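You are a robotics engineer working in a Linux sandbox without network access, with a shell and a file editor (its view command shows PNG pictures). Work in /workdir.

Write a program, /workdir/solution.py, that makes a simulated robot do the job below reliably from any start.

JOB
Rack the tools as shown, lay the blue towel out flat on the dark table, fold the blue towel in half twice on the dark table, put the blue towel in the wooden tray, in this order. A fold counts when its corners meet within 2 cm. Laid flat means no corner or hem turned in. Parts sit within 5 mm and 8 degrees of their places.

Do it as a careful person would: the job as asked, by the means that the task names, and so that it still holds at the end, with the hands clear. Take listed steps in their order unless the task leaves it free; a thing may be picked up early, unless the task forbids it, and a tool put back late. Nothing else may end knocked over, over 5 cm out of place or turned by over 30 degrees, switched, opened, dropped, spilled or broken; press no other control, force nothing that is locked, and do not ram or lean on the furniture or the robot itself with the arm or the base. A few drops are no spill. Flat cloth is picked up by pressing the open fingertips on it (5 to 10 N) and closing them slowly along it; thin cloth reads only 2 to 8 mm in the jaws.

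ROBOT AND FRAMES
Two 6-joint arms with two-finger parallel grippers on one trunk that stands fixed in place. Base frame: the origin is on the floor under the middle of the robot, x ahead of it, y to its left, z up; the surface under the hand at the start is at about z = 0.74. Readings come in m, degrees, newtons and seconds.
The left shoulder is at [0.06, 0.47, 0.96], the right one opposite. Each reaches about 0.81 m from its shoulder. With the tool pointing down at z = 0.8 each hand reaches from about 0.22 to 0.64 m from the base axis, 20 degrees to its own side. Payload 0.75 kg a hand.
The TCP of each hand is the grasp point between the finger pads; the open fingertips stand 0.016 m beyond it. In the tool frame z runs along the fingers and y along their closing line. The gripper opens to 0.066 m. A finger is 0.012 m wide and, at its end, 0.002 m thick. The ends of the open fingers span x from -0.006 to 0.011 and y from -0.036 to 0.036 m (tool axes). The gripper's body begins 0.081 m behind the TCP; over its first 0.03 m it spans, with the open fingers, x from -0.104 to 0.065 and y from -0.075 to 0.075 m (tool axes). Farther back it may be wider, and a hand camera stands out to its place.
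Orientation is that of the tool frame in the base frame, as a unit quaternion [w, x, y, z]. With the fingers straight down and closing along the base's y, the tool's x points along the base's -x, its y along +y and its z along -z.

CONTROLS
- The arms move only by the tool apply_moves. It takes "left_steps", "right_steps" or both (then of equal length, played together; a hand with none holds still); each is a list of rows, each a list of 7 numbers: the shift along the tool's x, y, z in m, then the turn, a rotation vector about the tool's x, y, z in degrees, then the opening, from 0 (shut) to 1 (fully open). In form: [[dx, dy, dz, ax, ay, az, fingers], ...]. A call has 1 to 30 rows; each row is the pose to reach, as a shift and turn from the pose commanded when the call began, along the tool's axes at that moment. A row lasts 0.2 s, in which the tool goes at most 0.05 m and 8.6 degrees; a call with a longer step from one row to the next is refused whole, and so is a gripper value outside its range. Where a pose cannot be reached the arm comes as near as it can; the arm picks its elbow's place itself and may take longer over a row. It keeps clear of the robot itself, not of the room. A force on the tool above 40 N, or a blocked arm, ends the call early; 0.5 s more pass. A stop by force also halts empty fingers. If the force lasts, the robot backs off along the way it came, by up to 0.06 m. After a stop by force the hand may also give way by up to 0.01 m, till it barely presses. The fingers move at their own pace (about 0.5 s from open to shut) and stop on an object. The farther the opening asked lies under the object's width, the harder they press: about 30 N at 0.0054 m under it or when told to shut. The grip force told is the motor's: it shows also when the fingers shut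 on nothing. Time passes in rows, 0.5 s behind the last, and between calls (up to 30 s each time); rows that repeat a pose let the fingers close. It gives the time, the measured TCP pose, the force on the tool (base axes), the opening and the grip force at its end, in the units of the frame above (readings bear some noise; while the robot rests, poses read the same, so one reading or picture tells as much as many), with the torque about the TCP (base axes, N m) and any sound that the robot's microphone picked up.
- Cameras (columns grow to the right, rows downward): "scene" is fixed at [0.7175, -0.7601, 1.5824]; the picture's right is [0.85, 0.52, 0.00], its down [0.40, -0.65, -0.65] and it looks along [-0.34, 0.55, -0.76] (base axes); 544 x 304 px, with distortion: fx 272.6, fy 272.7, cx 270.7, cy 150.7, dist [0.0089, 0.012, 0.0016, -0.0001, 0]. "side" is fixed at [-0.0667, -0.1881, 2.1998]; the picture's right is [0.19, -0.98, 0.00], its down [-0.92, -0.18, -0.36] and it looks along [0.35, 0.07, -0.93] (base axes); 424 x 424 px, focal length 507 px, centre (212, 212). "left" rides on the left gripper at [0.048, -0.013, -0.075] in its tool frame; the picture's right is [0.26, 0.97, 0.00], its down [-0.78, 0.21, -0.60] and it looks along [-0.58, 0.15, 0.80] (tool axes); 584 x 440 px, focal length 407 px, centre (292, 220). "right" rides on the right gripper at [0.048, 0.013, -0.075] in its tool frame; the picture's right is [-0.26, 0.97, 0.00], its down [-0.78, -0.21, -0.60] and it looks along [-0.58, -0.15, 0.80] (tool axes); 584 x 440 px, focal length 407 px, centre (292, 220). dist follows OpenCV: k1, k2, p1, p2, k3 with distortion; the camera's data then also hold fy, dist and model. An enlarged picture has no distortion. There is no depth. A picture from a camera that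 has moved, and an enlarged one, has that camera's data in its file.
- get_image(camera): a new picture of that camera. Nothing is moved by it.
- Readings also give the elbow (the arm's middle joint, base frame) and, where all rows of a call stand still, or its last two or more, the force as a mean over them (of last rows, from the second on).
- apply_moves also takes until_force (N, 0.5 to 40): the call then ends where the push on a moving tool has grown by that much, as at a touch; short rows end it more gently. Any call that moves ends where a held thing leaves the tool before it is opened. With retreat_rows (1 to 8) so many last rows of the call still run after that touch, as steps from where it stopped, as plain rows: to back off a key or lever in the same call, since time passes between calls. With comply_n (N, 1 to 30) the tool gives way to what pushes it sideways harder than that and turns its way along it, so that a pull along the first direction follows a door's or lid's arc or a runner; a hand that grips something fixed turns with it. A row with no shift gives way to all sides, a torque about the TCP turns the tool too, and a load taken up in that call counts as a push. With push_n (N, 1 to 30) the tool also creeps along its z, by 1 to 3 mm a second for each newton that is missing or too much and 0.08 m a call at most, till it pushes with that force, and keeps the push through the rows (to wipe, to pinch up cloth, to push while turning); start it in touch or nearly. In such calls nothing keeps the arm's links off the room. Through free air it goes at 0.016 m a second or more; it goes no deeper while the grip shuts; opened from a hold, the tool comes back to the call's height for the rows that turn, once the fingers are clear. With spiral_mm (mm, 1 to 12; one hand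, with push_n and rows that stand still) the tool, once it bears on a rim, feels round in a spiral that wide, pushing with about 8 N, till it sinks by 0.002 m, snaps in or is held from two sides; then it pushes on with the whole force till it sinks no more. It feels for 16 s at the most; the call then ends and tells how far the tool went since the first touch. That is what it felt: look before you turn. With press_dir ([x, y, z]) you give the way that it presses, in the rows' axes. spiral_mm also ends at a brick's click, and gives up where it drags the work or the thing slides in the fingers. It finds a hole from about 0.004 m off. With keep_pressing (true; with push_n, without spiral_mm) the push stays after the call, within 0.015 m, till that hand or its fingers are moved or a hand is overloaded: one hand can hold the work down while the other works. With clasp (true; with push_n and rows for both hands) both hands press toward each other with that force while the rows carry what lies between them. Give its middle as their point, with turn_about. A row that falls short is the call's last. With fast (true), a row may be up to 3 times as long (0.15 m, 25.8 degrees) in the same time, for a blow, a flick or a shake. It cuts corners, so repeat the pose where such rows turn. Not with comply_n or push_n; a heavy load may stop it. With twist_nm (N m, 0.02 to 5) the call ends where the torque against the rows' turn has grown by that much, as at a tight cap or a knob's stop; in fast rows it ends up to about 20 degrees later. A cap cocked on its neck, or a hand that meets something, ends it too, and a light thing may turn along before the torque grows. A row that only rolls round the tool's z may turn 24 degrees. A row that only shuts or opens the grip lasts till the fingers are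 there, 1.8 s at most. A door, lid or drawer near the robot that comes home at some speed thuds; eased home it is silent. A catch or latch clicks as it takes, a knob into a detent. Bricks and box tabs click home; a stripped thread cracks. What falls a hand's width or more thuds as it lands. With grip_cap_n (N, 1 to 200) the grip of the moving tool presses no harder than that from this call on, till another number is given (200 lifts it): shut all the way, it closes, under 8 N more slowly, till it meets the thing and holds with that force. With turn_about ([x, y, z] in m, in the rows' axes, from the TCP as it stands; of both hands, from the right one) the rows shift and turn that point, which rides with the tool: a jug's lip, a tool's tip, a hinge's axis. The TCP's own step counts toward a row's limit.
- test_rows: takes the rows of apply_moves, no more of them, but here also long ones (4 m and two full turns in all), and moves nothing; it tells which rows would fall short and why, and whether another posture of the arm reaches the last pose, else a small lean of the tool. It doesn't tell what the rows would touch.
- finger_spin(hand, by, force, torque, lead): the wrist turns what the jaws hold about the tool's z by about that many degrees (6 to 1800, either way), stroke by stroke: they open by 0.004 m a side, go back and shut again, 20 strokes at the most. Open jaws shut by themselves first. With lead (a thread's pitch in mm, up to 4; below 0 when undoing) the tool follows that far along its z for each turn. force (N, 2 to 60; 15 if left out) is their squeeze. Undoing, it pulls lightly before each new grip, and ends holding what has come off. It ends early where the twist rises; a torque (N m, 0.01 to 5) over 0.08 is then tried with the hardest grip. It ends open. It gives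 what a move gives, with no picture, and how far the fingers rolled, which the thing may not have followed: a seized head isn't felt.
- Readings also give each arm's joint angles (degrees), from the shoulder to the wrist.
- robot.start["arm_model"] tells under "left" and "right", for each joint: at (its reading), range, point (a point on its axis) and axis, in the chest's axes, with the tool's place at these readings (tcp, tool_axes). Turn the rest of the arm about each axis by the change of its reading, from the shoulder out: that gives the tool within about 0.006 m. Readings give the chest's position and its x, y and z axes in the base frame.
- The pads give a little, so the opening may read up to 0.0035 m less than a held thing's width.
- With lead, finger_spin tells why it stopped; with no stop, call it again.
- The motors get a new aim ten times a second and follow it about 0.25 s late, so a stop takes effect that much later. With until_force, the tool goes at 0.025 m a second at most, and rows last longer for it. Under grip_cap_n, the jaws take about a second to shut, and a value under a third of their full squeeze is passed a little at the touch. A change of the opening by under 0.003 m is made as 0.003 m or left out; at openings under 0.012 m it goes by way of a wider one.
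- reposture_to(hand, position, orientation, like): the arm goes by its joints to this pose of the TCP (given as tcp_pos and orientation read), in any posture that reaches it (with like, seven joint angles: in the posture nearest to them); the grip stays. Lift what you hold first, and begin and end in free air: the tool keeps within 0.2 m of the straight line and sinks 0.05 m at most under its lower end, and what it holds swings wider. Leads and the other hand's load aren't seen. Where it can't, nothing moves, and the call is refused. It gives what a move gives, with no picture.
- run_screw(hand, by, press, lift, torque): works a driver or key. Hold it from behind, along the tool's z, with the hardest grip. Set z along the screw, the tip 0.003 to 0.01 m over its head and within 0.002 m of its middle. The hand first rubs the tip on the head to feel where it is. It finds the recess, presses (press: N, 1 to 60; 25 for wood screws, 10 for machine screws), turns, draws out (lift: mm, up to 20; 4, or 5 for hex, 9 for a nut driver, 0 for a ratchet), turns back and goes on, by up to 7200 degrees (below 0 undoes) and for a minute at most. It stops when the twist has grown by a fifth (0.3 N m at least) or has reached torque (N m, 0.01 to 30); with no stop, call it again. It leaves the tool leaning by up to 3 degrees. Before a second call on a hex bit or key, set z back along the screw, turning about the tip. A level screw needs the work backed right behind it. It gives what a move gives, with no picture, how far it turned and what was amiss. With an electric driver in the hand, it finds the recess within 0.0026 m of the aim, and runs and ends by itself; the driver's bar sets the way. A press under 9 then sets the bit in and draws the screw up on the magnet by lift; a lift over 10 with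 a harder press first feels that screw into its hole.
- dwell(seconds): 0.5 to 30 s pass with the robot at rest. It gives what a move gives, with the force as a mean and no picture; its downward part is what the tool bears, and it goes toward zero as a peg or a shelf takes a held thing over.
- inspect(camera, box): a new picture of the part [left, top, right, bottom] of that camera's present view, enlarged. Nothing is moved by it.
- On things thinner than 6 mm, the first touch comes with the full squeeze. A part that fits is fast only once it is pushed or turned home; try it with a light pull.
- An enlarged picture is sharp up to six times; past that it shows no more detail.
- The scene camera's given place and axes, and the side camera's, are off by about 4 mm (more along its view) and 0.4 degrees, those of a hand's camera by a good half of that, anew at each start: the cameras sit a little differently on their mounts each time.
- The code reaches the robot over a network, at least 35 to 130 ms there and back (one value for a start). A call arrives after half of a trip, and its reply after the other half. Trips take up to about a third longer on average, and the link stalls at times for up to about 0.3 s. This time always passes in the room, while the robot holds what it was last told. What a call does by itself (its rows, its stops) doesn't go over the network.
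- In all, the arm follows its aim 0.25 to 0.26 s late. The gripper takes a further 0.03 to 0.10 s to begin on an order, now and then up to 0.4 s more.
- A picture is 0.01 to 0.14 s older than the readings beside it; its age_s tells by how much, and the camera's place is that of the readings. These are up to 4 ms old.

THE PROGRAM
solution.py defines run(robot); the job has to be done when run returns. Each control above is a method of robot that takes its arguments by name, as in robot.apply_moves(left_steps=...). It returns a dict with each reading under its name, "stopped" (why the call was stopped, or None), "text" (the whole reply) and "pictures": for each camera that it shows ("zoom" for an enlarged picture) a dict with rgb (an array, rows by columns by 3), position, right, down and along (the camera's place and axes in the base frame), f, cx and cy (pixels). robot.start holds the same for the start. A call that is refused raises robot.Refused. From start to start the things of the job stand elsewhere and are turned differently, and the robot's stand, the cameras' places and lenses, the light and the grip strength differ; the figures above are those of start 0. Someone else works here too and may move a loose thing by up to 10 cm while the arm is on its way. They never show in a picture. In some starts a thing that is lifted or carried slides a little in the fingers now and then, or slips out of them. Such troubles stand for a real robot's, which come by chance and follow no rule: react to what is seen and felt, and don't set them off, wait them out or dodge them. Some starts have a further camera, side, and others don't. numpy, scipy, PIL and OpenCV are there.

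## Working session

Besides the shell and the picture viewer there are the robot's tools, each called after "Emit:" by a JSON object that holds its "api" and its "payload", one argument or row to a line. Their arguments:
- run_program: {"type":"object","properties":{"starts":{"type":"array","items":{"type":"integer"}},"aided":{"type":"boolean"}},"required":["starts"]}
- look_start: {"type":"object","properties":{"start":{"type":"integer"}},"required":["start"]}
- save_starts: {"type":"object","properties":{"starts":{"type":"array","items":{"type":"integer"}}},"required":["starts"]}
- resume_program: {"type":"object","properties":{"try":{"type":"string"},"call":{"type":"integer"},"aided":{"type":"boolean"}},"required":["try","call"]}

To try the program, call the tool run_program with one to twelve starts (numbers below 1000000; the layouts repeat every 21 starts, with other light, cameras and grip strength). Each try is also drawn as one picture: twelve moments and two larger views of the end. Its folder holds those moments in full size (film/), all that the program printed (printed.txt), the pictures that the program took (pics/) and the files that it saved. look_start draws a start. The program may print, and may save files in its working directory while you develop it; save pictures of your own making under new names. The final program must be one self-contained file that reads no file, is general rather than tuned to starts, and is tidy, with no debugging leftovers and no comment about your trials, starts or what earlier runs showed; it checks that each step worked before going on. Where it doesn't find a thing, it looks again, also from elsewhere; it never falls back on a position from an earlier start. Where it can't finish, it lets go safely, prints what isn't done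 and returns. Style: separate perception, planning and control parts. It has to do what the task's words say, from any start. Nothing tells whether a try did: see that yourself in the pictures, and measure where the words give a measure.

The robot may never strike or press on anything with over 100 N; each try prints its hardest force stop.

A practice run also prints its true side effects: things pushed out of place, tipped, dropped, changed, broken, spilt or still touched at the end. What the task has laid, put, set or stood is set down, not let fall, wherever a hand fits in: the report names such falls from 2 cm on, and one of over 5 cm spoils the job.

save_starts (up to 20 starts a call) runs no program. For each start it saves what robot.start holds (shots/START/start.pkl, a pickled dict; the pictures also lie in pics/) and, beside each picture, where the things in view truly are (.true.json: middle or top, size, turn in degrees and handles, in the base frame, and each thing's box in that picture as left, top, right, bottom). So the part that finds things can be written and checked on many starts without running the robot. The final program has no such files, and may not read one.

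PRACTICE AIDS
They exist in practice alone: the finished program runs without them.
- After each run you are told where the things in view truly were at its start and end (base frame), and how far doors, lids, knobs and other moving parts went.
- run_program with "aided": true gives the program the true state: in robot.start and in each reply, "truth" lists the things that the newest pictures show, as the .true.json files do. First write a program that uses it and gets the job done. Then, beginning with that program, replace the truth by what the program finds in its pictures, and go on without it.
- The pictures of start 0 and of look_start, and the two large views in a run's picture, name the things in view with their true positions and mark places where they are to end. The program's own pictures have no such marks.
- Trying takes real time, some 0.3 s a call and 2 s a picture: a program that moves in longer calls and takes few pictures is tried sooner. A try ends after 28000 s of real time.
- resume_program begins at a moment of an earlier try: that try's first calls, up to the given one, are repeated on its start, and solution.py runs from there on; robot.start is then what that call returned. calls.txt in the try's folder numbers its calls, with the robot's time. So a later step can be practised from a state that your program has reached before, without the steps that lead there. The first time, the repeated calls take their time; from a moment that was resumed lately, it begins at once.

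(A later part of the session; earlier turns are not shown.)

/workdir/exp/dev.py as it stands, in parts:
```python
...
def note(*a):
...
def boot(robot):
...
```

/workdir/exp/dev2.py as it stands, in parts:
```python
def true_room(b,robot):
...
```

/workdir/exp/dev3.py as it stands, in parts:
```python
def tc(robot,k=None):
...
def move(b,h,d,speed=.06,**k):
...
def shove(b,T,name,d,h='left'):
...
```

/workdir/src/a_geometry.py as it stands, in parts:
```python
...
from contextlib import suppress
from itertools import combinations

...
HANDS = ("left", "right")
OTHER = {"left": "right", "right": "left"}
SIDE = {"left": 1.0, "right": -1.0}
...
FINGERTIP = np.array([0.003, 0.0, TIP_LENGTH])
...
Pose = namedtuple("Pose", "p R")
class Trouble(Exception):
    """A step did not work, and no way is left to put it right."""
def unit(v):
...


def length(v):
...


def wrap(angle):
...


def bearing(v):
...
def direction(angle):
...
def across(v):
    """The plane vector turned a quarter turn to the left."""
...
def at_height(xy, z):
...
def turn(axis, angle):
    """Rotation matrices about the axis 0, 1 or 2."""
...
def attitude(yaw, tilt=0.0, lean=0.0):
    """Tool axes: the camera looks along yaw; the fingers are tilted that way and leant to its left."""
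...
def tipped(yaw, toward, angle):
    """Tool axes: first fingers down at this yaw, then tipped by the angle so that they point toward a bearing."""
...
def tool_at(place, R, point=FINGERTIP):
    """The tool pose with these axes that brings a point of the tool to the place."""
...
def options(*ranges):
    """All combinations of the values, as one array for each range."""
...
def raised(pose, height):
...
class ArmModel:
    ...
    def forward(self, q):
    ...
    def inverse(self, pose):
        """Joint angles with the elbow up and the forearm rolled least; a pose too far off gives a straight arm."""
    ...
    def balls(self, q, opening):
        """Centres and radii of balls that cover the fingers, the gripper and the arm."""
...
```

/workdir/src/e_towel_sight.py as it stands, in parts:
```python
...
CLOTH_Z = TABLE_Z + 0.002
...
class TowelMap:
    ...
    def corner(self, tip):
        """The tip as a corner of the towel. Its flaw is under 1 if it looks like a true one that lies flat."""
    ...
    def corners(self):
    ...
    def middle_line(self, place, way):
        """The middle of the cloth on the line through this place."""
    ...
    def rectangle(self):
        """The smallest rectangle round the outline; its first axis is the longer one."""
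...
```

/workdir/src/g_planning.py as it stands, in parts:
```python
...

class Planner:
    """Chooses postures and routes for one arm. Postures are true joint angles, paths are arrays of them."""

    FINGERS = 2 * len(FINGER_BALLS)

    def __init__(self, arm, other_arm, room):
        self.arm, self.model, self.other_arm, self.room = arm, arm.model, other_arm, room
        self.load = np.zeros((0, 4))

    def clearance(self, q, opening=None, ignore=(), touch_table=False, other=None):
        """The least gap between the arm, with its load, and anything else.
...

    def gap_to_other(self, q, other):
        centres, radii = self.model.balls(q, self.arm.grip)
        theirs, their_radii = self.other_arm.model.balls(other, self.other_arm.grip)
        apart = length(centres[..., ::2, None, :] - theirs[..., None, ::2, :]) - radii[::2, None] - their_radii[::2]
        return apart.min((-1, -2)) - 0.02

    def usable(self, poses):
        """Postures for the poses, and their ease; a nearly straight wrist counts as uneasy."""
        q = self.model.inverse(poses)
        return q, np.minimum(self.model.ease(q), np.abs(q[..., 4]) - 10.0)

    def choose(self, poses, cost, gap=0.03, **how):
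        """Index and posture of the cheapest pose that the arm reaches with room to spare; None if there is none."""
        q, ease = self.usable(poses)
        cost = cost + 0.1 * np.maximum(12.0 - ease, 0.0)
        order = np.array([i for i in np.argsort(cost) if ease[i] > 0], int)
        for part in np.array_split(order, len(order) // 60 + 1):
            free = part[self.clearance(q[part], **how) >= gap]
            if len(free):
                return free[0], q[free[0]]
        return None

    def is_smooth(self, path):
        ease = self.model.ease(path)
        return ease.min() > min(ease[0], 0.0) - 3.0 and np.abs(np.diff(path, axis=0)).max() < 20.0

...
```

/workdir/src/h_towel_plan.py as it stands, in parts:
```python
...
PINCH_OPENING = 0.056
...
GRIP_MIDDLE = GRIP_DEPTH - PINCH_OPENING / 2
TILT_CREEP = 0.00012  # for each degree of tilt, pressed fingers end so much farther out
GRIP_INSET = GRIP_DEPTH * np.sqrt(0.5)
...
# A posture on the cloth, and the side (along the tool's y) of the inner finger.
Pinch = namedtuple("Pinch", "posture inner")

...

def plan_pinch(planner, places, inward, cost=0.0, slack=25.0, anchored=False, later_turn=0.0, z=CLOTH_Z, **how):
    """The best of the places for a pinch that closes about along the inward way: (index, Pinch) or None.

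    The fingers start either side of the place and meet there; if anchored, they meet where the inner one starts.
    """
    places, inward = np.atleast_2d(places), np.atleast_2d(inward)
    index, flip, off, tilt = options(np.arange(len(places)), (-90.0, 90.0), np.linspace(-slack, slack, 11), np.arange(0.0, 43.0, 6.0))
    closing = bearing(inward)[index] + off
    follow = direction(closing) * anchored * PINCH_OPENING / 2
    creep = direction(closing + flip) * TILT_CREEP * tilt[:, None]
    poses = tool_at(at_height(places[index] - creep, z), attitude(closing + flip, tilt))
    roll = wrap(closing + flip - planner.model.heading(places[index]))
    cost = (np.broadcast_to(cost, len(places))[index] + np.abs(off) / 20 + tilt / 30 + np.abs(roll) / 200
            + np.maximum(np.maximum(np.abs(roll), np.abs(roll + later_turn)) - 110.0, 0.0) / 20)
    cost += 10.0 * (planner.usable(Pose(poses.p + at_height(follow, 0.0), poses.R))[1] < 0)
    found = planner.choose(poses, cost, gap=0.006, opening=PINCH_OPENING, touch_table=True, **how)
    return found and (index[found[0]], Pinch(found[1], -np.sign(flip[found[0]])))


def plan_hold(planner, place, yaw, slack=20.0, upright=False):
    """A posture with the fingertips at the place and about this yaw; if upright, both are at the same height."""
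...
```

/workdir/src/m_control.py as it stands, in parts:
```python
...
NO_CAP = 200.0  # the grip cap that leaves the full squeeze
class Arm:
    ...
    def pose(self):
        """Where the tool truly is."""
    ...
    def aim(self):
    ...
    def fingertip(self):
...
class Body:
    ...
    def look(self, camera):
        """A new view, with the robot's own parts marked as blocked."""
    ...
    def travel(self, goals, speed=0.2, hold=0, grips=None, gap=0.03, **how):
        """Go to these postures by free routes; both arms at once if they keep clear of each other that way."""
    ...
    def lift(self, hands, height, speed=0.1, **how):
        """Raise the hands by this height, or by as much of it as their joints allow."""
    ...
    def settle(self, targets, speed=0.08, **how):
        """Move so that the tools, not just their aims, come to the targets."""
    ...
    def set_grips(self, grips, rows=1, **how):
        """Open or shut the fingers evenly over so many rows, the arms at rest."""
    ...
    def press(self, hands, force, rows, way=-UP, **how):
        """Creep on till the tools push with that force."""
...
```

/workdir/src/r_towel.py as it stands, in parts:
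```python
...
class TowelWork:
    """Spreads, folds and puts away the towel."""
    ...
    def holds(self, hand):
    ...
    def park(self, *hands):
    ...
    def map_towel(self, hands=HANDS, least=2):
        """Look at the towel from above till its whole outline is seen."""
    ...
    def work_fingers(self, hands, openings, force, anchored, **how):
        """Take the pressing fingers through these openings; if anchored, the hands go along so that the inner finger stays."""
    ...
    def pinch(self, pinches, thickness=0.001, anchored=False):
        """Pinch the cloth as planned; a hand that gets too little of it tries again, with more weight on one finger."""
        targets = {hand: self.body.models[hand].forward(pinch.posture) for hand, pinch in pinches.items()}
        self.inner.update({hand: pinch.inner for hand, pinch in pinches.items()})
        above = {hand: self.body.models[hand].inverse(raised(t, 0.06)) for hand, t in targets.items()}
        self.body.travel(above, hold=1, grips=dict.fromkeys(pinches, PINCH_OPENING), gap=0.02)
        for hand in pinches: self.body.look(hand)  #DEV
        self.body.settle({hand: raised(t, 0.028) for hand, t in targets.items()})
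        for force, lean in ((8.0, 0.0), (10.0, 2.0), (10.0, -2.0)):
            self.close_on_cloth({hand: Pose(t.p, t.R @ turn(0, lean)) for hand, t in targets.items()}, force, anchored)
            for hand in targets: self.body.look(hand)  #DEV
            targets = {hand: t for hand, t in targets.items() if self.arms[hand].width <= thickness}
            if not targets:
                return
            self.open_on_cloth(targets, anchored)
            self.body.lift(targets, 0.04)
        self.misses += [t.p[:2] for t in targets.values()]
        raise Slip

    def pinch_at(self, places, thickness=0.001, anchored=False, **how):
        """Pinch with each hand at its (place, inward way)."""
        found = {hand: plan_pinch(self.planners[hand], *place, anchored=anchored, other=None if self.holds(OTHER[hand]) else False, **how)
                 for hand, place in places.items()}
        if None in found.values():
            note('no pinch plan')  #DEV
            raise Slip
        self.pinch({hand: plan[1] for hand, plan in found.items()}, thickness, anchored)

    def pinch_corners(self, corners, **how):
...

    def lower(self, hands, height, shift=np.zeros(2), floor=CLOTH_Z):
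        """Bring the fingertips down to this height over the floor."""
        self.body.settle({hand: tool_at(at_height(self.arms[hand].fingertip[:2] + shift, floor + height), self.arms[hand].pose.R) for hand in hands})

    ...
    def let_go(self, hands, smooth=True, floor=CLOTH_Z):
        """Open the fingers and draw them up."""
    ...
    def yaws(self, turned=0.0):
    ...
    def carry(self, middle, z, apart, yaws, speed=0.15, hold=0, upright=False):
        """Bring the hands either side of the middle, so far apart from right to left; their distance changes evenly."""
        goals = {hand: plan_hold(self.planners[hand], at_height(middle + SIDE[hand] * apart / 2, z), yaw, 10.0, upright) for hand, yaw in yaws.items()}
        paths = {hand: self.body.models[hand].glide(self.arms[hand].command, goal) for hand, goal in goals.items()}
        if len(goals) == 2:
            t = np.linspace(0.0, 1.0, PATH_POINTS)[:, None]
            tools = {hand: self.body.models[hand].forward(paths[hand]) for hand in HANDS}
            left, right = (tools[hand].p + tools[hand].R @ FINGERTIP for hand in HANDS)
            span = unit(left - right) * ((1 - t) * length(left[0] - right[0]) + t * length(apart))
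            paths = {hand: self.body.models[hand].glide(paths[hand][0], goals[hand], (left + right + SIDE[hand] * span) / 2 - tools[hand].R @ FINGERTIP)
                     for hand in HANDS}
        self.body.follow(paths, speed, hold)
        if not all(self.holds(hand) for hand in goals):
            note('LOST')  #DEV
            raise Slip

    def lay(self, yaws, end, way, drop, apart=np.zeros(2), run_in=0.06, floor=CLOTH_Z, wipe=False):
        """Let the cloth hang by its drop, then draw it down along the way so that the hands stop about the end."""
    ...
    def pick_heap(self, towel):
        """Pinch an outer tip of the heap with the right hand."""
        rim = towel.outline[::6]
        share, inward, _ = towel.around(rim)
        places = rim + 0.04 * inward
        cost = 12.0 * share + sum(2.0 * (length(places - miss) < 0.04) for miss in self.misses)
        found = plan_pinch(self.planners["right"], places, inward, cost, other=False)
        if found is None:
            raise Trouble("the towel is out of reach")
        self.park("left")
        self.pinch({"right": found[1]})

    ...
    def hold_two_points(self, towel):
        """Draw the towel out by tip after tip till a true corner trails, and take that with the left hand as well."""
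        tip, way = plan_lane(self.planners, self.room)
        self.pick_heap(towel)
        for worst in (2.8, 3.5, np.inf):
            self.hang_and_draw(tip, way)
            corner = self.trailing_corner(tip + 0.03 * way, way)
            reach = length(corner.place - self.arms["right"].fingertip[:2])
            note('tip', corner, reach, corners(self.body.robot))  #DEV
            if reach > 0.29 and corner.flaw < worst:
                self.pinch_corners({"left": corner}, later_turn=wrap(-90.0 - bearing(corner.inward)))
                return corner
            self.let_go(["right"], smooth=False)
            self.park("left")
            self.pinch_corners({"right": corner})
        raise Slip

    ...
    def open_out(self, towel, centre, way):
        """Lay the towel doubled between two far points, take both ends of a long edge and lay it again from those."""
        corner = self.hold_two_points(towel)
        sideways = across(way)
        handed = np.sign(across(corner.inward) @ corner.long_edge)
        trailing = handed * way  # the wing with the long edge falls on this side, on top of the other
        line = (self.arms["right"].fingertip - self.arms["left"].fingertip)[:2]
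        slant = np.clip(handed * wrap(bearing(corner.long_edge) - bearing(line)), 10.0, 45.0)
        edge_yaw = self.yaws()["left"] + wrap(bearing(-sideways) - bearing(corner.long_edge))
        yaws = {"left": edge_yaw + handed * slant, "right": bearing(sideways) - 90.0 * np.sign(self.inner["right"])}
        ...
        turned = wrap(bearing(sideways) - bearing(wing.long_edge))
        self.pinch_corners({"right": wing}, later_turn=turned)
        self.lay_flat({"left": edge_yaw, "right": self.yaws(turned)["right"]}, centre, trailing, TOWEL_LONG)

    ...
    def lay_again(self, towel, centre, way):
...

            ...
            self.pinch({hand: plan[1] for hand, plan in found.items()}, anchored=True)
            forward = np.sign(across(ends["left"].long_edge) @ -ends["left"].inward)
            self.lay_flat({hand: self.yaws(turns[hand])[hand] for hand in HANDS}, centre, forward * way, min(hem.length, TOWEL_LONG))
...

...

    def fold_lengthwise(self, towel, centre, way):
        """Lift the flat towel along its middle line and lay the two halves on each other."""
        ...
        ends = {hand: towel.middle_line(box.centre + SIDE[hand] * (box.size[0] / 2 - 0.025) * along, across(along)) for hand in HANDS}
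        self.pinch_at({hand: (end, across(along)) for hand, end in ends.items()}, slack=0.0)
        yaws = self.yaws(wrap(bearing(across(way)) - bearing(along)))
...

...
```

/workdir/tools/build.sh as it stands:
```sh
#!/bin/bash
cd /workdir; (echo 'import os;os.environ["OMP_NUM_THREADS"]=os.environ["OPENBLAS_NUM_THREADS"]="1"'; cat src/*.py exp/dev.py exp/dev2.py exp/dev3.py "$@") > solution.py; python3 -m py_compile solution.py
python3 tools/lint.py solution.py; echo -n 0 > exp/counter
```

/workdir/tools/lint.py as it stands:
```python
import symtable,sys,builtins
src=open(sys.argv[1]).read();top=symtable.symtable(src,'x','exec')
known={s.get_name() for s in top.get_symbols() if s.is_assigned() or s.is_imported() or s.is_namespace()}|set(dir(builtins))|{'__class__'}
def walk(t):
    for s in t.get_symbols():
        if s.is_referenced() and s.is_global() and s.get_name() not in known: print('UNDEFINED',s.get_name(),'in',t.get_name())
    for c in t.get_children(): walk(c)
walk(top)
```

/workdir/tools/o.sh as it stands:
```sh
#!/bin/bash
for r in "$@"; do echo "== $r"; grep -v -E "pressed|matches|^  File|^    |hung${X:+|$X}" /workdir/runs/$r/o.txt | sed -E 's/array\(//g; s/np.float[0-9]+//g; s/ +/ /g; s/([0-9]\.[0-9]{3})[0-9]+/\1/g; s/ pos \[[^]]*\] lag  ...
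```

View /workdir/view/a.png

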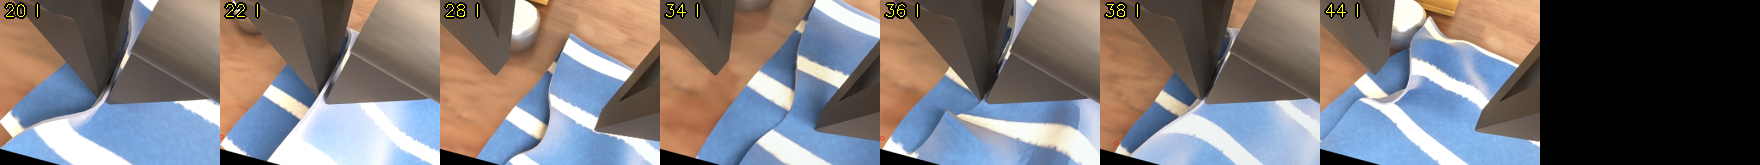

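```bash
cd /workdir; cat > exp/e1.py <<'E'
TMAX=9999
def trial(b,W,h,mid,way,o):
    a=b.arms[h];op=o.get('op',.048);F=o.get('F',8.);an=o.get('anch',1)
    f=plan_pinch(b.planners[h],mid,way,slack=0.,other=False);t=b.models[h].forward(f[1].posture);s=f[1].inner;W.inner[h]=s
    L=o.get('lean',0);t=raised(tool_at(t.p+t.R@FINGERTIP,t.R@turn(0,-s*L)),op/2*abs(np.sin(np.radians(L))))
    b.travel({h:b.models[h].inverse(raised(t,.035))},hold=1,grips={h:op},gap=.005)
    for z in (.01,-.001): b.settle({h:raised(t,z)})
    b.press([h],F,4);l0=s*np.degrees(np.arcsin(a.pose.R[2,1]));b.look(h)
    W.work_fingers([h],np.append(np.linspace(op,0,9)[1:],[0.]*3),F,an,grip_cap_n=15)
    r='%.1f/%.0f'%(a.width*1e3,a.squeeze);b.look(h)
    p0=a.pose;b.settle({h:raised(p0,.03)});b.look(h)
    note('T',o,r,'lean %.1f'%l0,'w %.1f'%(a.width*1e3),corners(b.robot))
    b.settle({h:raised(p0,.01)});W.lower([h],-.001);b.press([h],5.,3)
    W.work_fingers([h],np.append(np.linspace(.012,op,5),op),5.,an,grip_cap_n=NO_CAP);b.lift([h],.06);b.look(h)
def main(robot):
    b,_=boot(robot);T=true_room(b,robot);W=TowelWork(b,np.array([.43,.1]));globals()['TMAX']=robot.t+230;W.park('left','right')
    for u,o in ((.3,dict(lean=3)),(.7,dict(lean=7)),(.5,dict(lean=3,F=14.)),(.3,dict(lean=15)),(.5,dict(on=1,F=14.)),(.7,dict(on=1,F=20.)),(.3,dict(on=1,lean=3)),(.5,dict(on=1,F=4.))):
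        b.look('scene');c=tc(robot)[:,:2];A,B=(c[0]+c[1])/2,(c[2]+c[3])/2;e=A+u*(B-A);way=across(unit(B-A));h='left' if e[1]>.05 else 'right';W.park(OTHER[h])
        if 'on' in o: trial(b,W,h,e+.06*way,unit(B-A),dict(o,op=.056,anch=0))
        else: trial(b,W,h,e+.008*way,way,o)
E
tools/build.sh exp/e1.py
```

```text
(no output)
```

Emit:
{"api": "resume_program", "payload": {
  "try": "022_start14",
  "call": 136,
  "aided": true
}}

```text
start 14: the program ran to its end; ended at 401 s after 140 calls; force stops 0; side effects: none; picture: runs/026_start14/film.png
truly, at the start (base frame, m): tool stand middle [0.61, 0.401, 0.766], turned 94.0 degrees; small shaker middle [0.394, 0.551, 0.789], turned 128.0 degrees; copper jigger middle [0.36, 0.415, 0.776], turned -30.0 degrees; walnut muddler middle [0.629, 0.554, 0.816], turned -174.0 degrees; short bar spoon middle [0.285, 0.378, 0.757], turned -90.0 degrees; strainer top middle [0.457, 0.412, 0.764], turned -64.0 degrees; shaker cap middle [0.456, 0.268, 0.751], turned 134.0 degrees; blue towel middle [0.626, -0.235, 0.76], its own corners [[0.631, -0.317, 0.744], [0.729, -0.297, 0.741], [0.647, -0.231, 0.798], [0.505, -0.257, 0.741]], 23% lying open; dark table top [0.63, 0.1, 0.74], turned -90.0 degrees; wooden tray top [0.372, -0.237, 0.746], turned -88.0 degrees; wooden tray middle [0.372, -0.237, 0.755], turned -88.0 degrees; spoon rest middle [0.285, 0.382, 0.748], turned -90.0 degrees
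truly, at the end (base frame, m): tool stand middle [0.61, 0.401, 0.766], turned 94.0 degrees; small shaker middle [0.394, 0.551, 0.789], turned 128.0 degrees; copper jigger middle [0.36, 0.415, 0.776], turned -30.0 degrees; walnut muddler middle [0.629, 0.554, 0.816], turned -174.0 degrees; short bar spoon middle [0.285, 0.378, 0.757], turned -90.0 degrees; strainer top middle [0.457, 0.412, 0.764], turned -64.0 degrees; shaker cap middle [0.456, 0.268, 0.751], turned 134.0 degrees; blue towel middle [0.417, 0.112, 0.747], its own corners [[0.347, 0.248, 0.741], [0.407, 0.265, 0.741], [0.336, -0.032, 0.744], [0.315, 0.001, 0.741]], 42% lying open; dark table top [0.63, 0.1, 0.74], turned -90.0 degrees; wooden tray top [0.372, -0.237, 0.746], turned -88.0 degrees; spoon rest middle [0.285, 0.382, 0.748], turned -90.0 degrees; wooden tray middle [0.372, -0.237, 0.755], turned -88.0 degrees
wall 533 cpu 1
```

```bash
cd /workdir; W=230 tools/o.sh 026_start14; cd tools; python3 fin.py 8 0.55 026_start14:0-
```

```text
== 026_start14
[13 256s] T {'lean': 3} 2.3/16 lean 3.7 w 2.3 [414 266] [439 259 768] [342 -69] [333 -80] open .48
[31 279s] T {'lean': 7} 2.0/16 lean 7.2 w 1.7 [382 264] [426 260 771] [340 -64] [344 -64 745] open .46
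[49 302s] T {'lean': 3 'F': 14.0} 9.0/14 lean 3.5 w 2.3 [374 251] [419 259 747] [338 -77] [317 -60] open .47
[66 320s] T {'lean': 15} 8.1/18 lean 15.5 w 3.2 [368 229 746] [423 263 754] [335 -84] [313 -68] open .47
[83 340s] T {'on': 1 'F': 14.0 'op': .056 'anch': 0} 13.9/12 lean .7 w 2.6 [343 242] [406 270 745] [315 -42] [295 -26] open .42
[100 359s] T {'on': 1 'F': 2.0 'op': .056 'anch': 0} 2.3/18 lean 1.1 w 2.3 [343 234] [403 266 749] [349 -60 747] [324 -24] open .41
[117 377s] T {'on': 1 'lean': 3 'op': .056 'anch': 0} 3.8/14 lean 3.9 w 3.8 [338 233] [398 259] [344 -48 744] [317 -10] open .4
[134 394s] T {'on': 1 'F': 4.0 'op': .056 'anch': 0} 1.1/12 lean .3 w 9.6 [346 245] [408 265] [339 -24 743] [317 9] open .39
```

View /workdir/view/a.png

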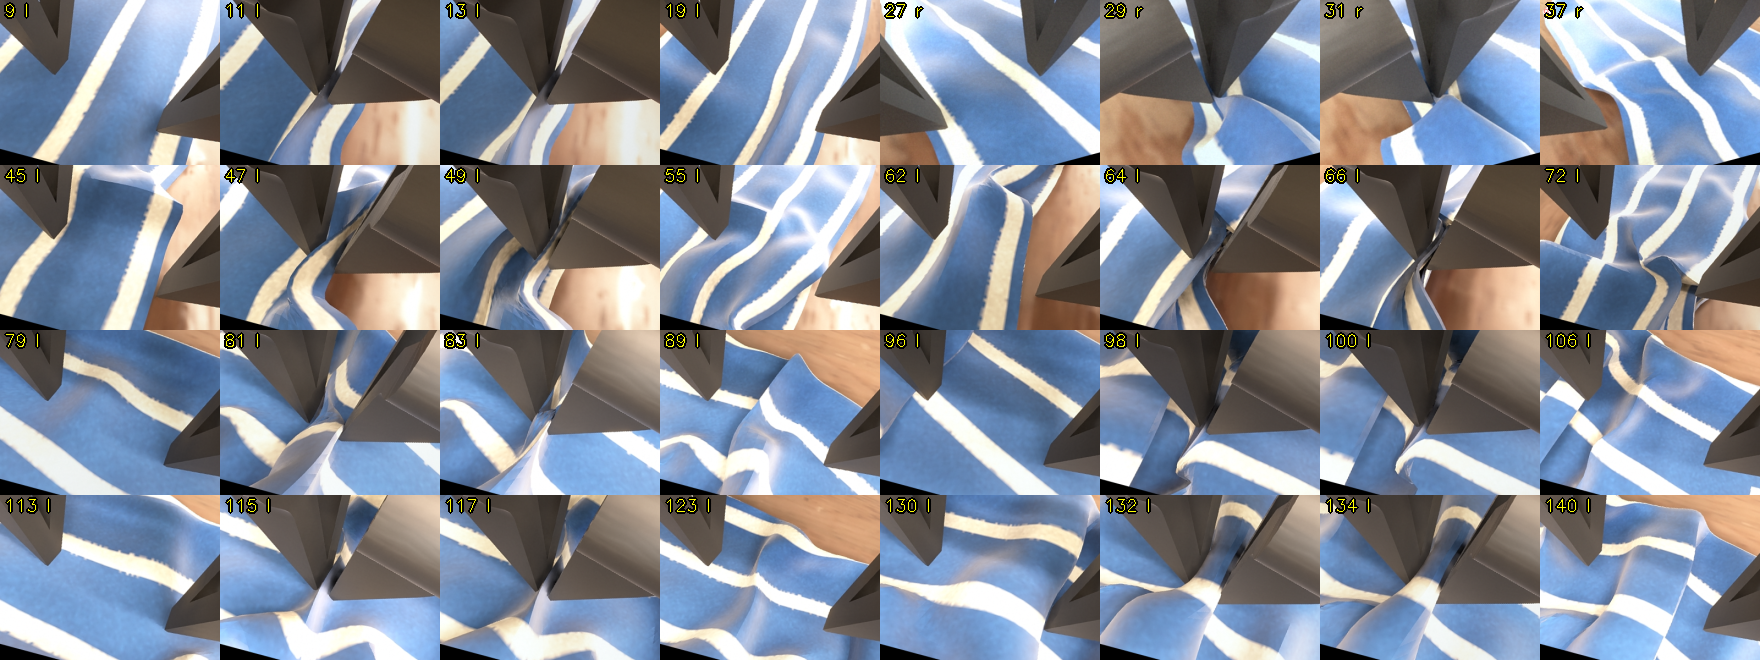

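```bash
cd /workdir; python3 - <<'E'
p='src/r_towel.py';s=open(p).read()
s=s.replace("(end, across(along)) for hand, end in ends.items()}","(end - FOLD_BIAS * way, across(along)) for hand, end in ends.items()}")
open(p,'w').write(s)
p='src/h_towel_plan.py';s=open(p).read()
s=s.replace("TILT_CREEP = ","FOLD_BIAS = 0.006  # the half that is laid on top needs so much less cloth\nTILT_CREEP = ")
open(p,'w').write(s)
E
cat >> exp/dev3.py <<'E'
def edge_pinch(b,W,h,edge,way,d=.036,out=.012,L=5.,F=8.,an=1):
    a=b.arms[h];op=d+out
    f=plan_pinch(b.planners[h],edge+(d-op/2)*way,way,slack=0.,other=False);t=b.models[h].forward(f[1].posture);s=f[1].inner;W.inner[h]=s
    t=raised(tool_at(t.p+t.R@FINGERTIP,t.R@turn(0,-s*L)),op/2*abs(np.sin(np.radians(L)))-.002)
    b.travel({h:b.models[h].inverse(raised(t,.035))},hold=1,grips={h:op},gap=.005)
    for z in (.01,-.001): b.settle({h:raised(t,z)})
    b.press([h],F,4);l0=s*np.degrees(np.arcsin(a.pose.R[2,1]));b.look(h)
    W.work_fingers([h],np.append(np.linspace(op,0,9)[1:],[0.]*3),F,an,grip_cap_n=15);b.look(h)
    note('edge %.1f/%.0f'%(a.width*1e3,a.squeeze),'lean %.1f'%l0,'tip',(a.fingertip*1e3).round(),'off %.0f'%((a.fingertip[:2]-edge)@way*1e3),corners(b.robot))
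E
cat > exp/e2.py <<'E'
TMAX=9999
def fold2(b,W,h,m,d=.036,**k):
    box=m.rectangle();way=-SIDE[h]*box.axes[0]*np.sign(box.axes[0][1]);a=b.arms[h];o=OTHER[h]
    ends=[m.middle_line(box.centre+s*(box.size[0]/2-.03)*way,across(way))+s*.03*way for s in (-1,1)]
    W.park(o);edge_pinch(b,W,h,ends[0],way,d,**k)
    p0=a.fingertip[:2];p1=ends[1]-d*way;r=length(p1-p0)/2;yaw=W.yaws()[h]
    for th in (30,60,90,120,150,170):
        c,s=np.cos(np.radians(th)),np.sin(np.radians(th))
        W.carry((p0+p1)/2-c*(p1-p0)/2,CLOTH_Z+.008+.8*r*s,np.zeros(2),{h:yaw},.1)
        b.look('scene');b.look(h);note(th,'w %.1f'%(a.width*1e3),corners(b.robot))
    W.lower([h],.008,p1-a.fingertip[:2]);b.look(h)
    b.set_grips({h:.03},4,grip_cap_n=NO_CAP);b.look(h);move(b,h,at_height(.03*way,.03));b.look(h);b.lift([h],.09)
    W.place=p1-.06*way;return W.map_towel()
def main(robot):
    b,_=boot(robot);T=true_room(b,robot);W=TowelWork(b,np.array([.43,.1]));globals()['TMAX']=robot.t+230
    shove(b,T,'shaker cap',[.03,.07,0]);m=W.map_towel()
    W.fold_lengthwise(m,np.array([.46,.10]),direction(0.));m=W.map_towel()
    m=fold2(b,W,'left',m)
E
tools/build.sh exp/e2.py
```

```text
(no output)
```

Emit:
{"api": "resume_program", "payload": {
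  "try": "019_start14",
  "call": 87,
  "aided": true
}}

```text
start 14: the program ran to its end; ended at 260 s after 81 calls; force stops 0; side effects: none; picture: runs/027_start14/film.png
truly, at the start (base frame, m): tool stand middle [0.61, 0.401, 0.766], turned 94.0 degrees; small shaker middle [0.394, 0.551, 0.789], turned 128.0 degrees; copper jigger middle [0.36, 0.415, 0.776], turned -30.0 degrees; walnut muddler middle [0.629, 0.554, 0.816], turned -174.0 degrees; short bar spoon middle [0.285, 0.378, 0.757], turned -90.0 degrees; strainer top middle [0.457, 0.412, 0.764], turned -64.0 degrees; shaker cap middle [0.456, 0.268, 0.751], turned 134.0 degrees; blue towel middle [0.626, -0.235, 0.76], its own corners [[0.631, -0.317, 0.744], [0.729, -0.297, 0.741], [0.647, -0.231, 0.798], [0.505, -0.257, 0.741]], 23% lying open; dark table top [0.63, 0.1, 0.74], turned -90.0 degrees; wooden tray top [0.372, -0.237, 0.746], turned -88.0 degrees; wooden tray middle [0.372, -0.237, 0.755], turned -88.0 degrees; spoon rest middle [0.285, 0.382, 0.748], turned -90.0 degrees
truly, at the end (base frame, m): tool stand middle [0.61, 0.401, 0.766], turned 94.0 degrees; small shaker middle [0.394, 0.551, 0.789], turned 128.0 degrees; copper jigger middle [0.36, 0.415, 0.776], turned -30.0 degrees; walnut muddler middle [0.629, 0.554, 0.816], turned -174.0 degrees; short bar spoon middle [0.285, 0.378, 0.757], turned -90.0 degrees; strainer top middle [0.457, 0.412, 0.764], turned -64.0 degrees; shaker cap middle [0.48, 0.32, 0.751], turned 133.0 degrees; blue towel middle [0.42, 0.023, 0.747], its own corners [[0.388, -0.088, 0.748], [0.341, 0.058, 0.741], [0.368, -0.087, 0.741], [0.361, -0.083, 0.744]], 29% lying open; dark table top [0.63, 0.1, 0.74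], turned -90.0 degrees; wooden tray top [0.372, -0.237, 0.746], turned -88.0 degrees; wooden tray middle [0.372, -0.237, 0.755], turned -88.0 degrees; spoon rest middle [0.285, 0.382, 0.748], turned -90.0 degrees
wall 249 cpu 2
```

```bash
cd /workdir; W=230 tools/o.sh 027_start14; cd tools; python3 sh.py 6 0.5 027_start14:38-
```

```text
== 027_start14
[15 177s] MAP area 1.040 misfit .027 [.375 .285] [1.6 .4 .3 .7 9.2] [379 287] [626 246] [575 -124] [308 -76] open .97
~ L 2.6/16 R 2.6/15 [34 204s] laid [358 292] [365 289] [369 -86] [362 -82 744] open .5 [[472. 265.] [476. -64.]]
[43 219s] MAP area .559 misfit .017 [.384 .152] [.7 .4 .3 .3 22.6] [358 292] [365 289] [368 -86] [362 -82 744] open .53
[50 231s] edge 1.4/13 lean 5.0 tip [424. 260. 742.] off 31 [376 282] [370 275] [368 -85] [361 -81 744] open .48
[53 233s] 30 w 2.0 [382 262 812] [369 284] [368 -85] [361 -81 744] open .48
[56 235s] 60 w 2.0 [403 214 859] [369 285] [368 -85] [361 -81 744] open .45
[59 237s] 90 w 2.0 [396 131 887] [347 174] [368 -85] [361 -81 744] open .38
[62 239s] 120 w 2.0 [394 52 871] [335 111 760] [368 -85] [361 -81 744] open .34
[65 241s] 150 w 2.0 [367 -39 786] [337 68] [368 -85] [361 -81 744] open .31
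[68 243s] 170 w 2.0 [401 -79 757] [339 65] [368 -86] [362 -83 744] open .3
[81 260s] MAP area .320 misfit .037 [.241 .159] [2.3 .5 2.8 1.3] [388 -88 748] [341 58] [368 -87] [361 -83 744] open .29
```

View /workdir/view/a.png

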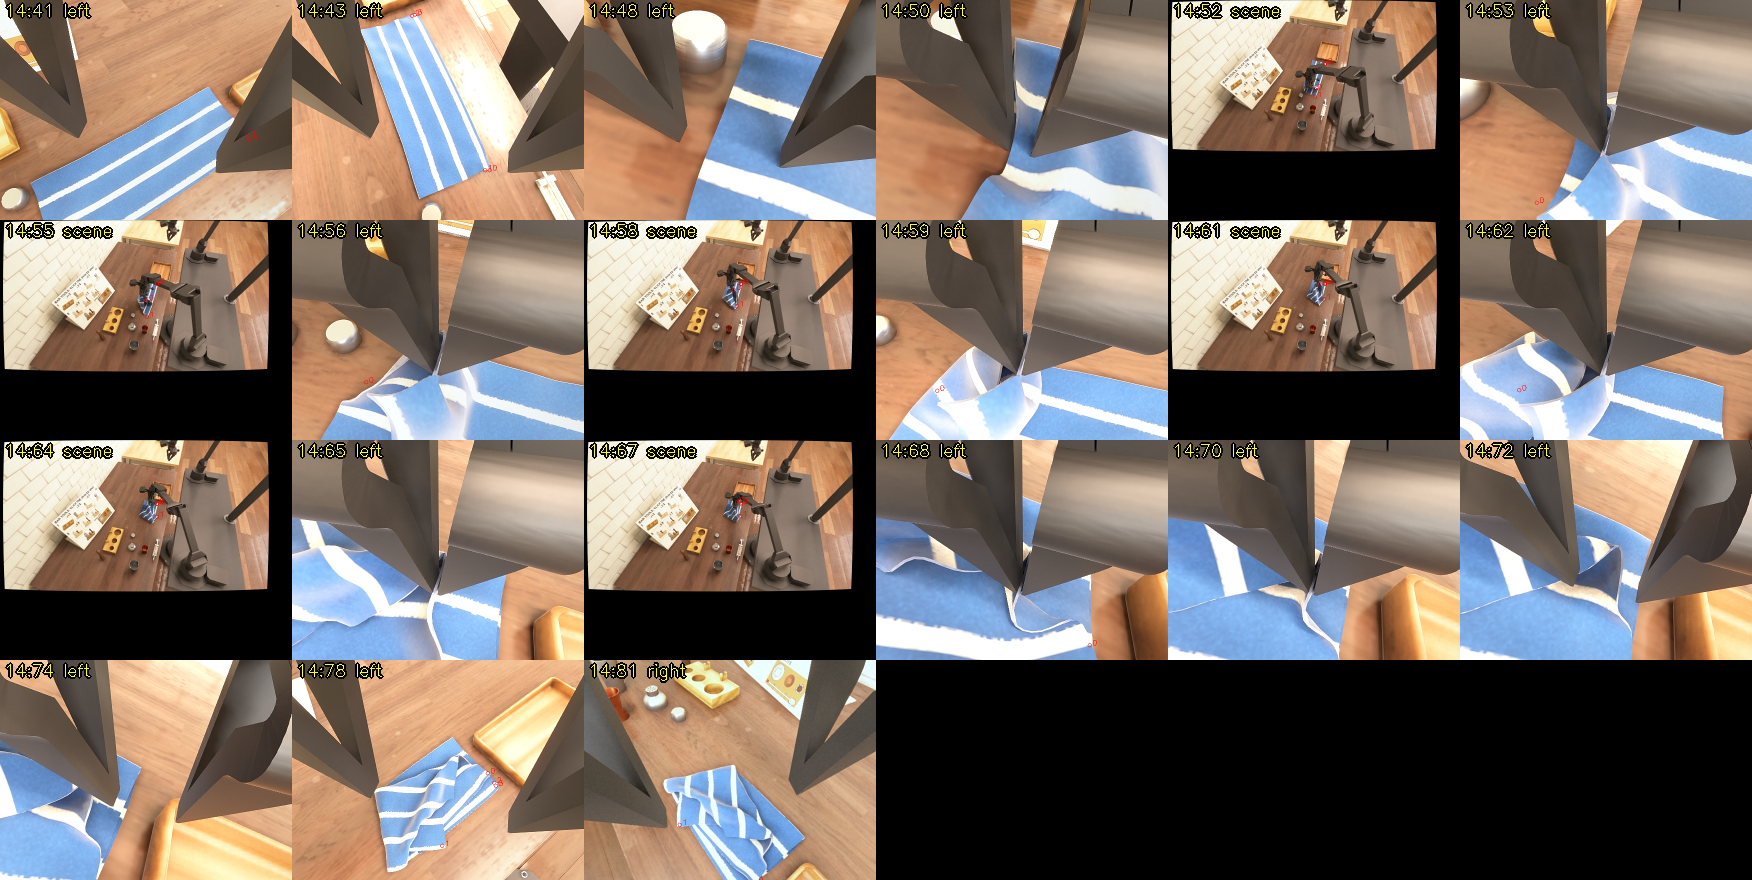

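```bash
cd /workdir; python3 - <<'E'
p='src/g_planning.py';s=open(p).read()
a=s.index("    def gap_to_other");b=s.index("    def usable")
s=s[:a]+'''    def gap_to_other(self, q, other):
        centres, radii = self.model.balls(q, self.arm.grip)
        theirs, their_radii = self.other_arm.model.balls(other, self.other_arm.grip)
        squares = (centres ** 2).sum(-1)[..., None] + (theirs ** 2).sum(-1)[..., None, :] - 2.0 * centres @ np.swapaxes(theirs, -1, -2)
        return (np.sqrt(np.abs(squares)) - radii[:, None] - their_radii).min((-1, -2)) - 0.012

'''+s[b:]
a=s.index("    def choose(");b=s.index("    def is_smooth")
s=s[:a]+'''    def ranked(self, poses, cost, gap=0.03, most=1, **how):
        """The cheapest of the poses that the arm reaches with room to spare."""
        q, ease = self.usable(poses)
        cost = cost + 0.1 * np.maximum(12.0 - ease, 0.0)
        order, free = np.array([i for i in np.argsort(cost) if ease[i] > 0], int), []
        for part in np.array_split(order, len(order) // 60 + 1):
            if len(free) < most:
                free += list(part[self.clearance(q[part], **how) >= gap])
        return [Choice(i, q[i], cost[i]) for i in free[:most]]

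    def choose(self, poses, cost, gap=0.03, **how):
        return next(iter(self.ranked(poses, cost, gap, **how)), None)

'''+s[b:]
s=s.replace("class Planner:",'''Choice = namedtuple("Choice", "index posture cost")


class Planner:''')
s+='''def choose_together(planners, choices, gap=0.012):
    """One of its choices for each hand: the cheapest that keep the arms apart. None if there are none."""
    if not all(choices.values()):
        return None
    if len(choices) == 1:
        return {hand: ranking[0] for hand, ranking in choices.items()}
    pairs = sorted(product(choices["left"], choices["right"]), key=lambda pair: pair[0].cost + pair[1].cost)
    for first in range(0, len(pairs), 100):
        part = pairs[first:first + 100]
        apart = planners["left"].gap_to_other(*(np.array([choice.posture for choice in side]) for side in zip(*part))) >= gap
        if apart.any():
            return dict(zip(HANDS, part[np.argmax(apart)]))
    return None


'''
open(p,'w').write(s)
p='src/a_geometry.py';s=open(p).read();s=s.replace("import combinations","import combinations, product");open(p,'w').write(s)
p='src/h_towel_plan.py';s=open(p).read()
a=s.index("def plan_pinch");s=s[:a]+'''def pinch_choices(planner, places, inward, cost=0.0, later_turn=0.0, slack=25.0, anchored=False, z=CLOTH_Z, **how):
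    """Postures for a pinch at one of the places that closes about along the inward way, the best first.

    The fingers start either side of the place and meet there; if anchored, they meet where the inner one starts.
    """
    places, inward = np.atleast_2d(places), np.atleast_2d(inward)
    index, flip, off, tilt = options(np.arange(len(places)), (-90.0, 90.0), np.unique(np.linspace(-slack, slack, 11)), np.arange(-24.0, 43.0, 6.0))
    closing = bearing(inward)[index] + off
    follow = direction(closing) * anchored * PINCH_OPENING / 2
    creep = direction(closing + flip) * TILT_CREEP * tilt[:, None]
    poses = tool_at(at_height(places[index] - creep, z), attitude(closing + flip, tilt))
    roll = wrap(closing + flip - planner.model.heading(places[index]))
    cost = (np.broadcast_to(cost, len(places))[index] + np.abs(off) / 20 + np.abs(tilt) / 30 + np.abs(roll) / 200
            + np.maximum(np.maximum(np.abs(roll), np.abs(roll + later_turn)) - 110.0, 0.0) / 20)
    cost += 10.0 * (planner.usable(Pose(poses.p + at_height(follow, 0.0), poses.R))[1] < 0)
    return [Pinch(choice.posture, -np.sign(flip[choice.index]), choice.cost)
            for choice in planner.ranked(poses, cost, gap=0.006, most=40, opening=PINCH_OPENING, touch_table=True, **how)]


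def plan_pinches(planners, places, **how):
    """A Pinch for each hand at its (places, inward ways[, cost, later turn]), or None."""
    return choose_together(planners, {hand: pinch_choices(planners[hand], *place, **how) for hand, place in places.items()})


def hold_choices(planner, place, yaw, slack, upright):
    """Postures with the fingertips at the place and about this yaw; if upright, both tips are at the same height."""
    heading, now = planner.model.heading(place), planner.arm.aim.R[:, 2]
    off, toward, angle = options(np.linspace(-slack, slack, 5), (0.0, 180.0) if upright else np.arange(-80.0, 81.0, 20.0), np.arange(0.0, 100.0, 6.0))
    poses = tool_at(place, tipped(yaw + off, toward + (yaw + off if upright else heading), angle))
    cost = np.abs(off) / 15 + angle / 40 + length(poses.R[:, :, 2] - now) * 2.0
    return planner.ranked(poses, cost, gap=0.005, most=60, touch_table=True, other=False)


def plan_holds(planners, places, yaws, upright=False):
    """Postures in which the hands hold the cloth at these places."""
    for slack, level in ((10.0, upright), (10.0, False), (60.0, False)):
        found = choose_together(planners, {hand: hold_choices(planners[hand], places[hand], yaw, slack, level) for hand, yaw in yaws.items()})
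        if found is not None:
            return {hand: choice.posture for hand, choice in found.items()}
    raise Trouble("the arms cannot hold the towel there")


'''
s=s.replace('"posture inner")','"posture inner cost")')
open(p,'w').write(s)
p='src/r_towel.py';s=open(p).read()
a=s.index("    def pinch_at");b=s.index("    def lower(")
s=s[:a]+'''    def plan(self, places, **how):
        busy = any(self.holds(hand) for hand in HANDS if hand not in places)
        return plan_pinches(self.planners, places, other=None if busy else False, **how)

    def pinch_corner(self, hand, corner, later_turn=0.0):
        self.pinch(self.plan({hand: (corner.place + GRIP_MIDDLE * corner.inward, corner.inward, 0.0, later_turn)}))

'''+s[b:]
s=s.replace('''with more weight on one finger."""
''','''with more weight on one finger."""
        if pinches is None:
            note('no pinch plan')  #DEV
            raise Slip
''')
s=s.replace("{hand: plan_hold(self.planners[hand], at_height(middle + SIDE[hand] * apart / 2, z), yaw, 10.0, upright) for hand, yaw in yaws.items()}",
 "plan_holds(self.planners, {hand: at_height(middle + SIDE[hand] * apart / 2, z) for hand in yaws}, yaws, upright)")
s=s.replace('found = plan_pinch(self.planners["right"], places, inward, cost, other=False)','found = self.plan({"right": (places, inward, cost)})').replace('self.pinch({"right": found[1]})','self.pinch(found)')
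s=s.replace('self.pinch_corners({"left": corner}, later_turn=wrap','self.pinch_corner("left", corner, wrap').replace('self.pinch_corners({"right": corner})','self.pinch_corner("right", corner)').replace('self.pinch_corners({"right": wing}, later_turn=turned)','self.pinch_corner("right", wing, turned)')
a=s.index("            found = {hand: plan_pinch(");b=s.index("            forward = np.sign(")
s=s[:a]+'''            found = self.plan({hand: (end.place + GRIP_MIDDLE * end.inward, end.inward, 0.0, turns[hand]) for hand, end in ends.items()}, anchored=True)
            if found is None:
                continue
            self.pinch(found, anchored=True)
'''+s[b:]
a=s.index("    def fold_lengthwise")
s=s[:a]+'''    def fold(self, towel, way, end, insets=(0.025, 0.025), thickness=0.001):
        """Lift the towel along its middle line across the way, and draw it down so that the halves lie on each other."""
        box = towel.rectangle()
        k = np.argmax(np.abs(box.axes @ way))
        way = box.axes[k] * np.sign(box.axes[k] @ way)
        ends = [towel.middle_line(box.centre + side * (box.size[1 - k] / 2 - inset) * across(way), way) - FOLD_BIAS * way
                for side, inset in zip((1, -1), insets)]
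        plans = [(self.plan({"left": (left, way), "right": (right, way)}, slack=0.0), left - right) for left, right in (ends, ends[::-1])]
        found, apart = min(plans, key=lambda plan: sum(pinch.cost for pinch in plan[0].values()) if plan[0] else np.inf)
        self.pinch(found, thickness)
        self.lay(self.yaws(), end, way, (box.size[k] - PINCH_OPENING) / 2, apart, 0.04)
        self.let_go(HANDS, smooth=False)
'''
open(p,'w').write(s)
p='exp/dev3.py';s=open(p).read()
s='''def plan_pinch(pl,*a,**k):
    c=pinch_choices(pl,*a,**k);return (0,c[0]) if c else None
'''+s;open(p,'w').write(s)
E
cat > exp/e3.py <<'E'
TMAX=9999
def main(robot):
    b,_=boot(robot);T=true_room(b,robot);W=TowelWork(b,np.array([.43,.1]));globals()['TMAX']=robot.t+230
    shove(b,T,'shaker cap',[.03,.07,0]);m=W.map_towel();c=m.rectangle().centre
    W.fold(m,direction(90.),c+[-.03,.06]);m=W.map_towel();c=m.rectangle().centre
    W.fold(m,direction(0.),c+[.06,0],(.012,.03));m=W.map_towel()
E
tools/build.sh exp/e3.py; cat /tmp/a.py | head -40
```

```text
import sys,os;sys.path.insert(0,'/workdir/tools')
from fake import *
n=int(sys.argv[1]);d=f'/tmp/smoke_start{n}';os.makedirs(d,exist_ok=True);os.chdir(d)
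exec(open('/workdir/solution.py').read())
class FM(TowelMap):
    def __init__(s,c,size,ang=0):
        s.chart=Chart((0.20, -0.90), (1.0, 0.55), 0.0015);P=(s.chart.places()-c)@turn(2,ang)[:2,:2];s.mask=(np.abs(P)<np.array(size)/2).all(-1);s.seen=s.mask|True;s.views=[];s.whiteness=((np.abs(P[...,0])>size[0]/2-.005)*1.);s.stripes_near=lambda p:direction(ang+90);s.found=True
        s.outline=s.chart.place(max(cv2.findContours(s.mask.astype(np.uint8), cv2.RETR_EXTERNAL, cv2.CHAIN_APPROX_NONE)[0], key=len)[:,0,::-1]);s.centre=np.array(c);s.area=size[0]*size[1]
def main(robot):
    global TowelMap
    b=Body(robot);T=true_room(b,robot)
    for k in list(b.room.solids):
        if k not in('tool stand','wooden tray','spoon rest','leaflet','base plate'): del b.room.solids[k]
    b.room.solids['tool stand'][0].top=.92
    W=TowelWork(b,np.array(T['blue towel']['centre'][:2]));centre,way=plan_spot(b.planners,b.room);print(centre,way,plan_lane(b.planners,b.room))
    for hd in (1,-1):
        def tcn(start,w): return Corner(start-.03*w,w,direction(bearing(w)+hd*45),0)
        W.trailing_corner=tcn
        def wc(e):
            u=unit(b.arms['left'].fingertip[:2]-e);return Corner(e,direction(bearing(u)+hd*45),u,0)
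        W.wing_corner=wc
        W.open_out(FM(T['blue towel']['centre'][:2],(.15,.12)),centre,way);W.set_down(centre);print('open',robot.r.t)
    m=FM(centre,(.26,.36),bearing(way));print(W.lay_again(m,centre,way),m.hems()[0].length);print(robot.r.t,m.misfit((.36,.26)))
    W.fold_lengthwise(m,centre,way);W.fold_crosswise(FM(centre-.065*way,(.13,.36),bearing(way)))
    t=T['wooden tray'];W.into_tray(FM(centre-.065*way,(.13,.18),bearing(way)),Rectangle(np.array(t['centre'][:2]),turn(2,t['yaw'])[:2,:2].T,0));print(robot.r.t)
TMAX=1e9;run(Fake(n))
```

Emit:
{"api": "resume_program", "payload": {
  "try": "019_start14",
  "call": 87,
  "aided": true
}}

```text
start 14: the program ran to its end; ended at 178 s after 15 calls; force stops 0; side effects: none; picture: runs/028_start14/film.png
truly, at the start (base frame, m): tool stand middle [0.61, 0.401, 0.766], turned 94.0 degrees; small shaker middle [0.394, 0.551, 0.789], turned 128.0 degrees; copper jigger middle [0.36, 0.415, 0.776], turned -30.0 degrees; walnut muddler middle [0.629, 0.554, 0.816], turned -174.0 degrees; short bar spoon middle [0.285, 0.378, 0.757], turned -90.0 degrees; strainer top middle [0.457, 0.412, 0.764], turned -64.0 degrees; shaker cap middle [0.456, 0.268, 0.751], turned 134.0 degrees; blue towel middle [0.626, -0.235, 0.76], its own corners [[0.631, -0.317, 0.744], [0.729, -0.297, 0.741], [0.647, -0.231, 0.798], [0.505, -0.257, 0.741]], 23% lying open; dark table top [0.63, 0.1, 0.74], turned -90.0 degrees; wooden tray top [0.372, -0.237, 0.746], turned -88.0 degrees; wooden tray middle [0.372, -0.237, 0.755], turned -88.0 degrees; spoon rest middle [0.285, 0.382, 0.748], turned -90.0 degrees
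truly, at the end (base frame, m): tool stand middle [0.61, 0.401, 0.766], turned 94.0 degrees; small shaker middle [0.394, 0.551, 0.789], turned 128.0 degrees; copper jigger middle [0.36, 0.415, 0.776], turned -30.0 degrees; walnut muddler middle [0.629, 0.554, 0.816], turned -174.0 degrees; short bar spoon middle [0.285, 0.378, 0.757], turned -90.0 degrees; strainer top middle [0.457, 0.412, 0.764], turned -64.0 degrees; shaker cap middle [0.481, 0.32, 0.751], turned 136.0 degrees; blue towel middle [0.472, 0.083, 0.742], its own corners [[0.379, 0.287, 0.741], [0.625, 0.246, 0.741], [0.575, -0.124, 0.741], [0.308, -0.076, 0.742]], 97% lying open; dark table top [0.63, 0.1, 0.74], turned -90.0 degrees; wooden tray top [0.372, -0.237, 0.746], turned -88.0 degrees; wooden tray middle [0.372, -0.237, 0.755], turned -88.0 degrees; spoon rest middle [0.285, 0.382, 0.748], turned -90.0 degrees
^^^^^^^^^^^^^^^^^^^
  File "solution.py", line 1485, in fold
    self.pinch(found, thickness)
    ~~~~~~~~~~^^^^^^^^^^^^^^^^^^
  File "solution.py", line 1246, in pinch
    raise Slip
<run_path>.Slip

wall 39 cpu 1
```

```bash
cd /workdir; W=230 tools/o.sh 028_start14; cd tools; python3 sh.py 6 0.5 028_start14:14-
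```

```text
== 028_start14
[15 177s] MAP area 1.040 misfit .029 [.375 .286] [1.6 .7 .4 .3 11.3] [379 287] [625 246] [575 -124] [308 -76] open .97
[15 177s] no pinch plan
[15 177s] Traceback most recent call last:
<run_path>.Slip
```

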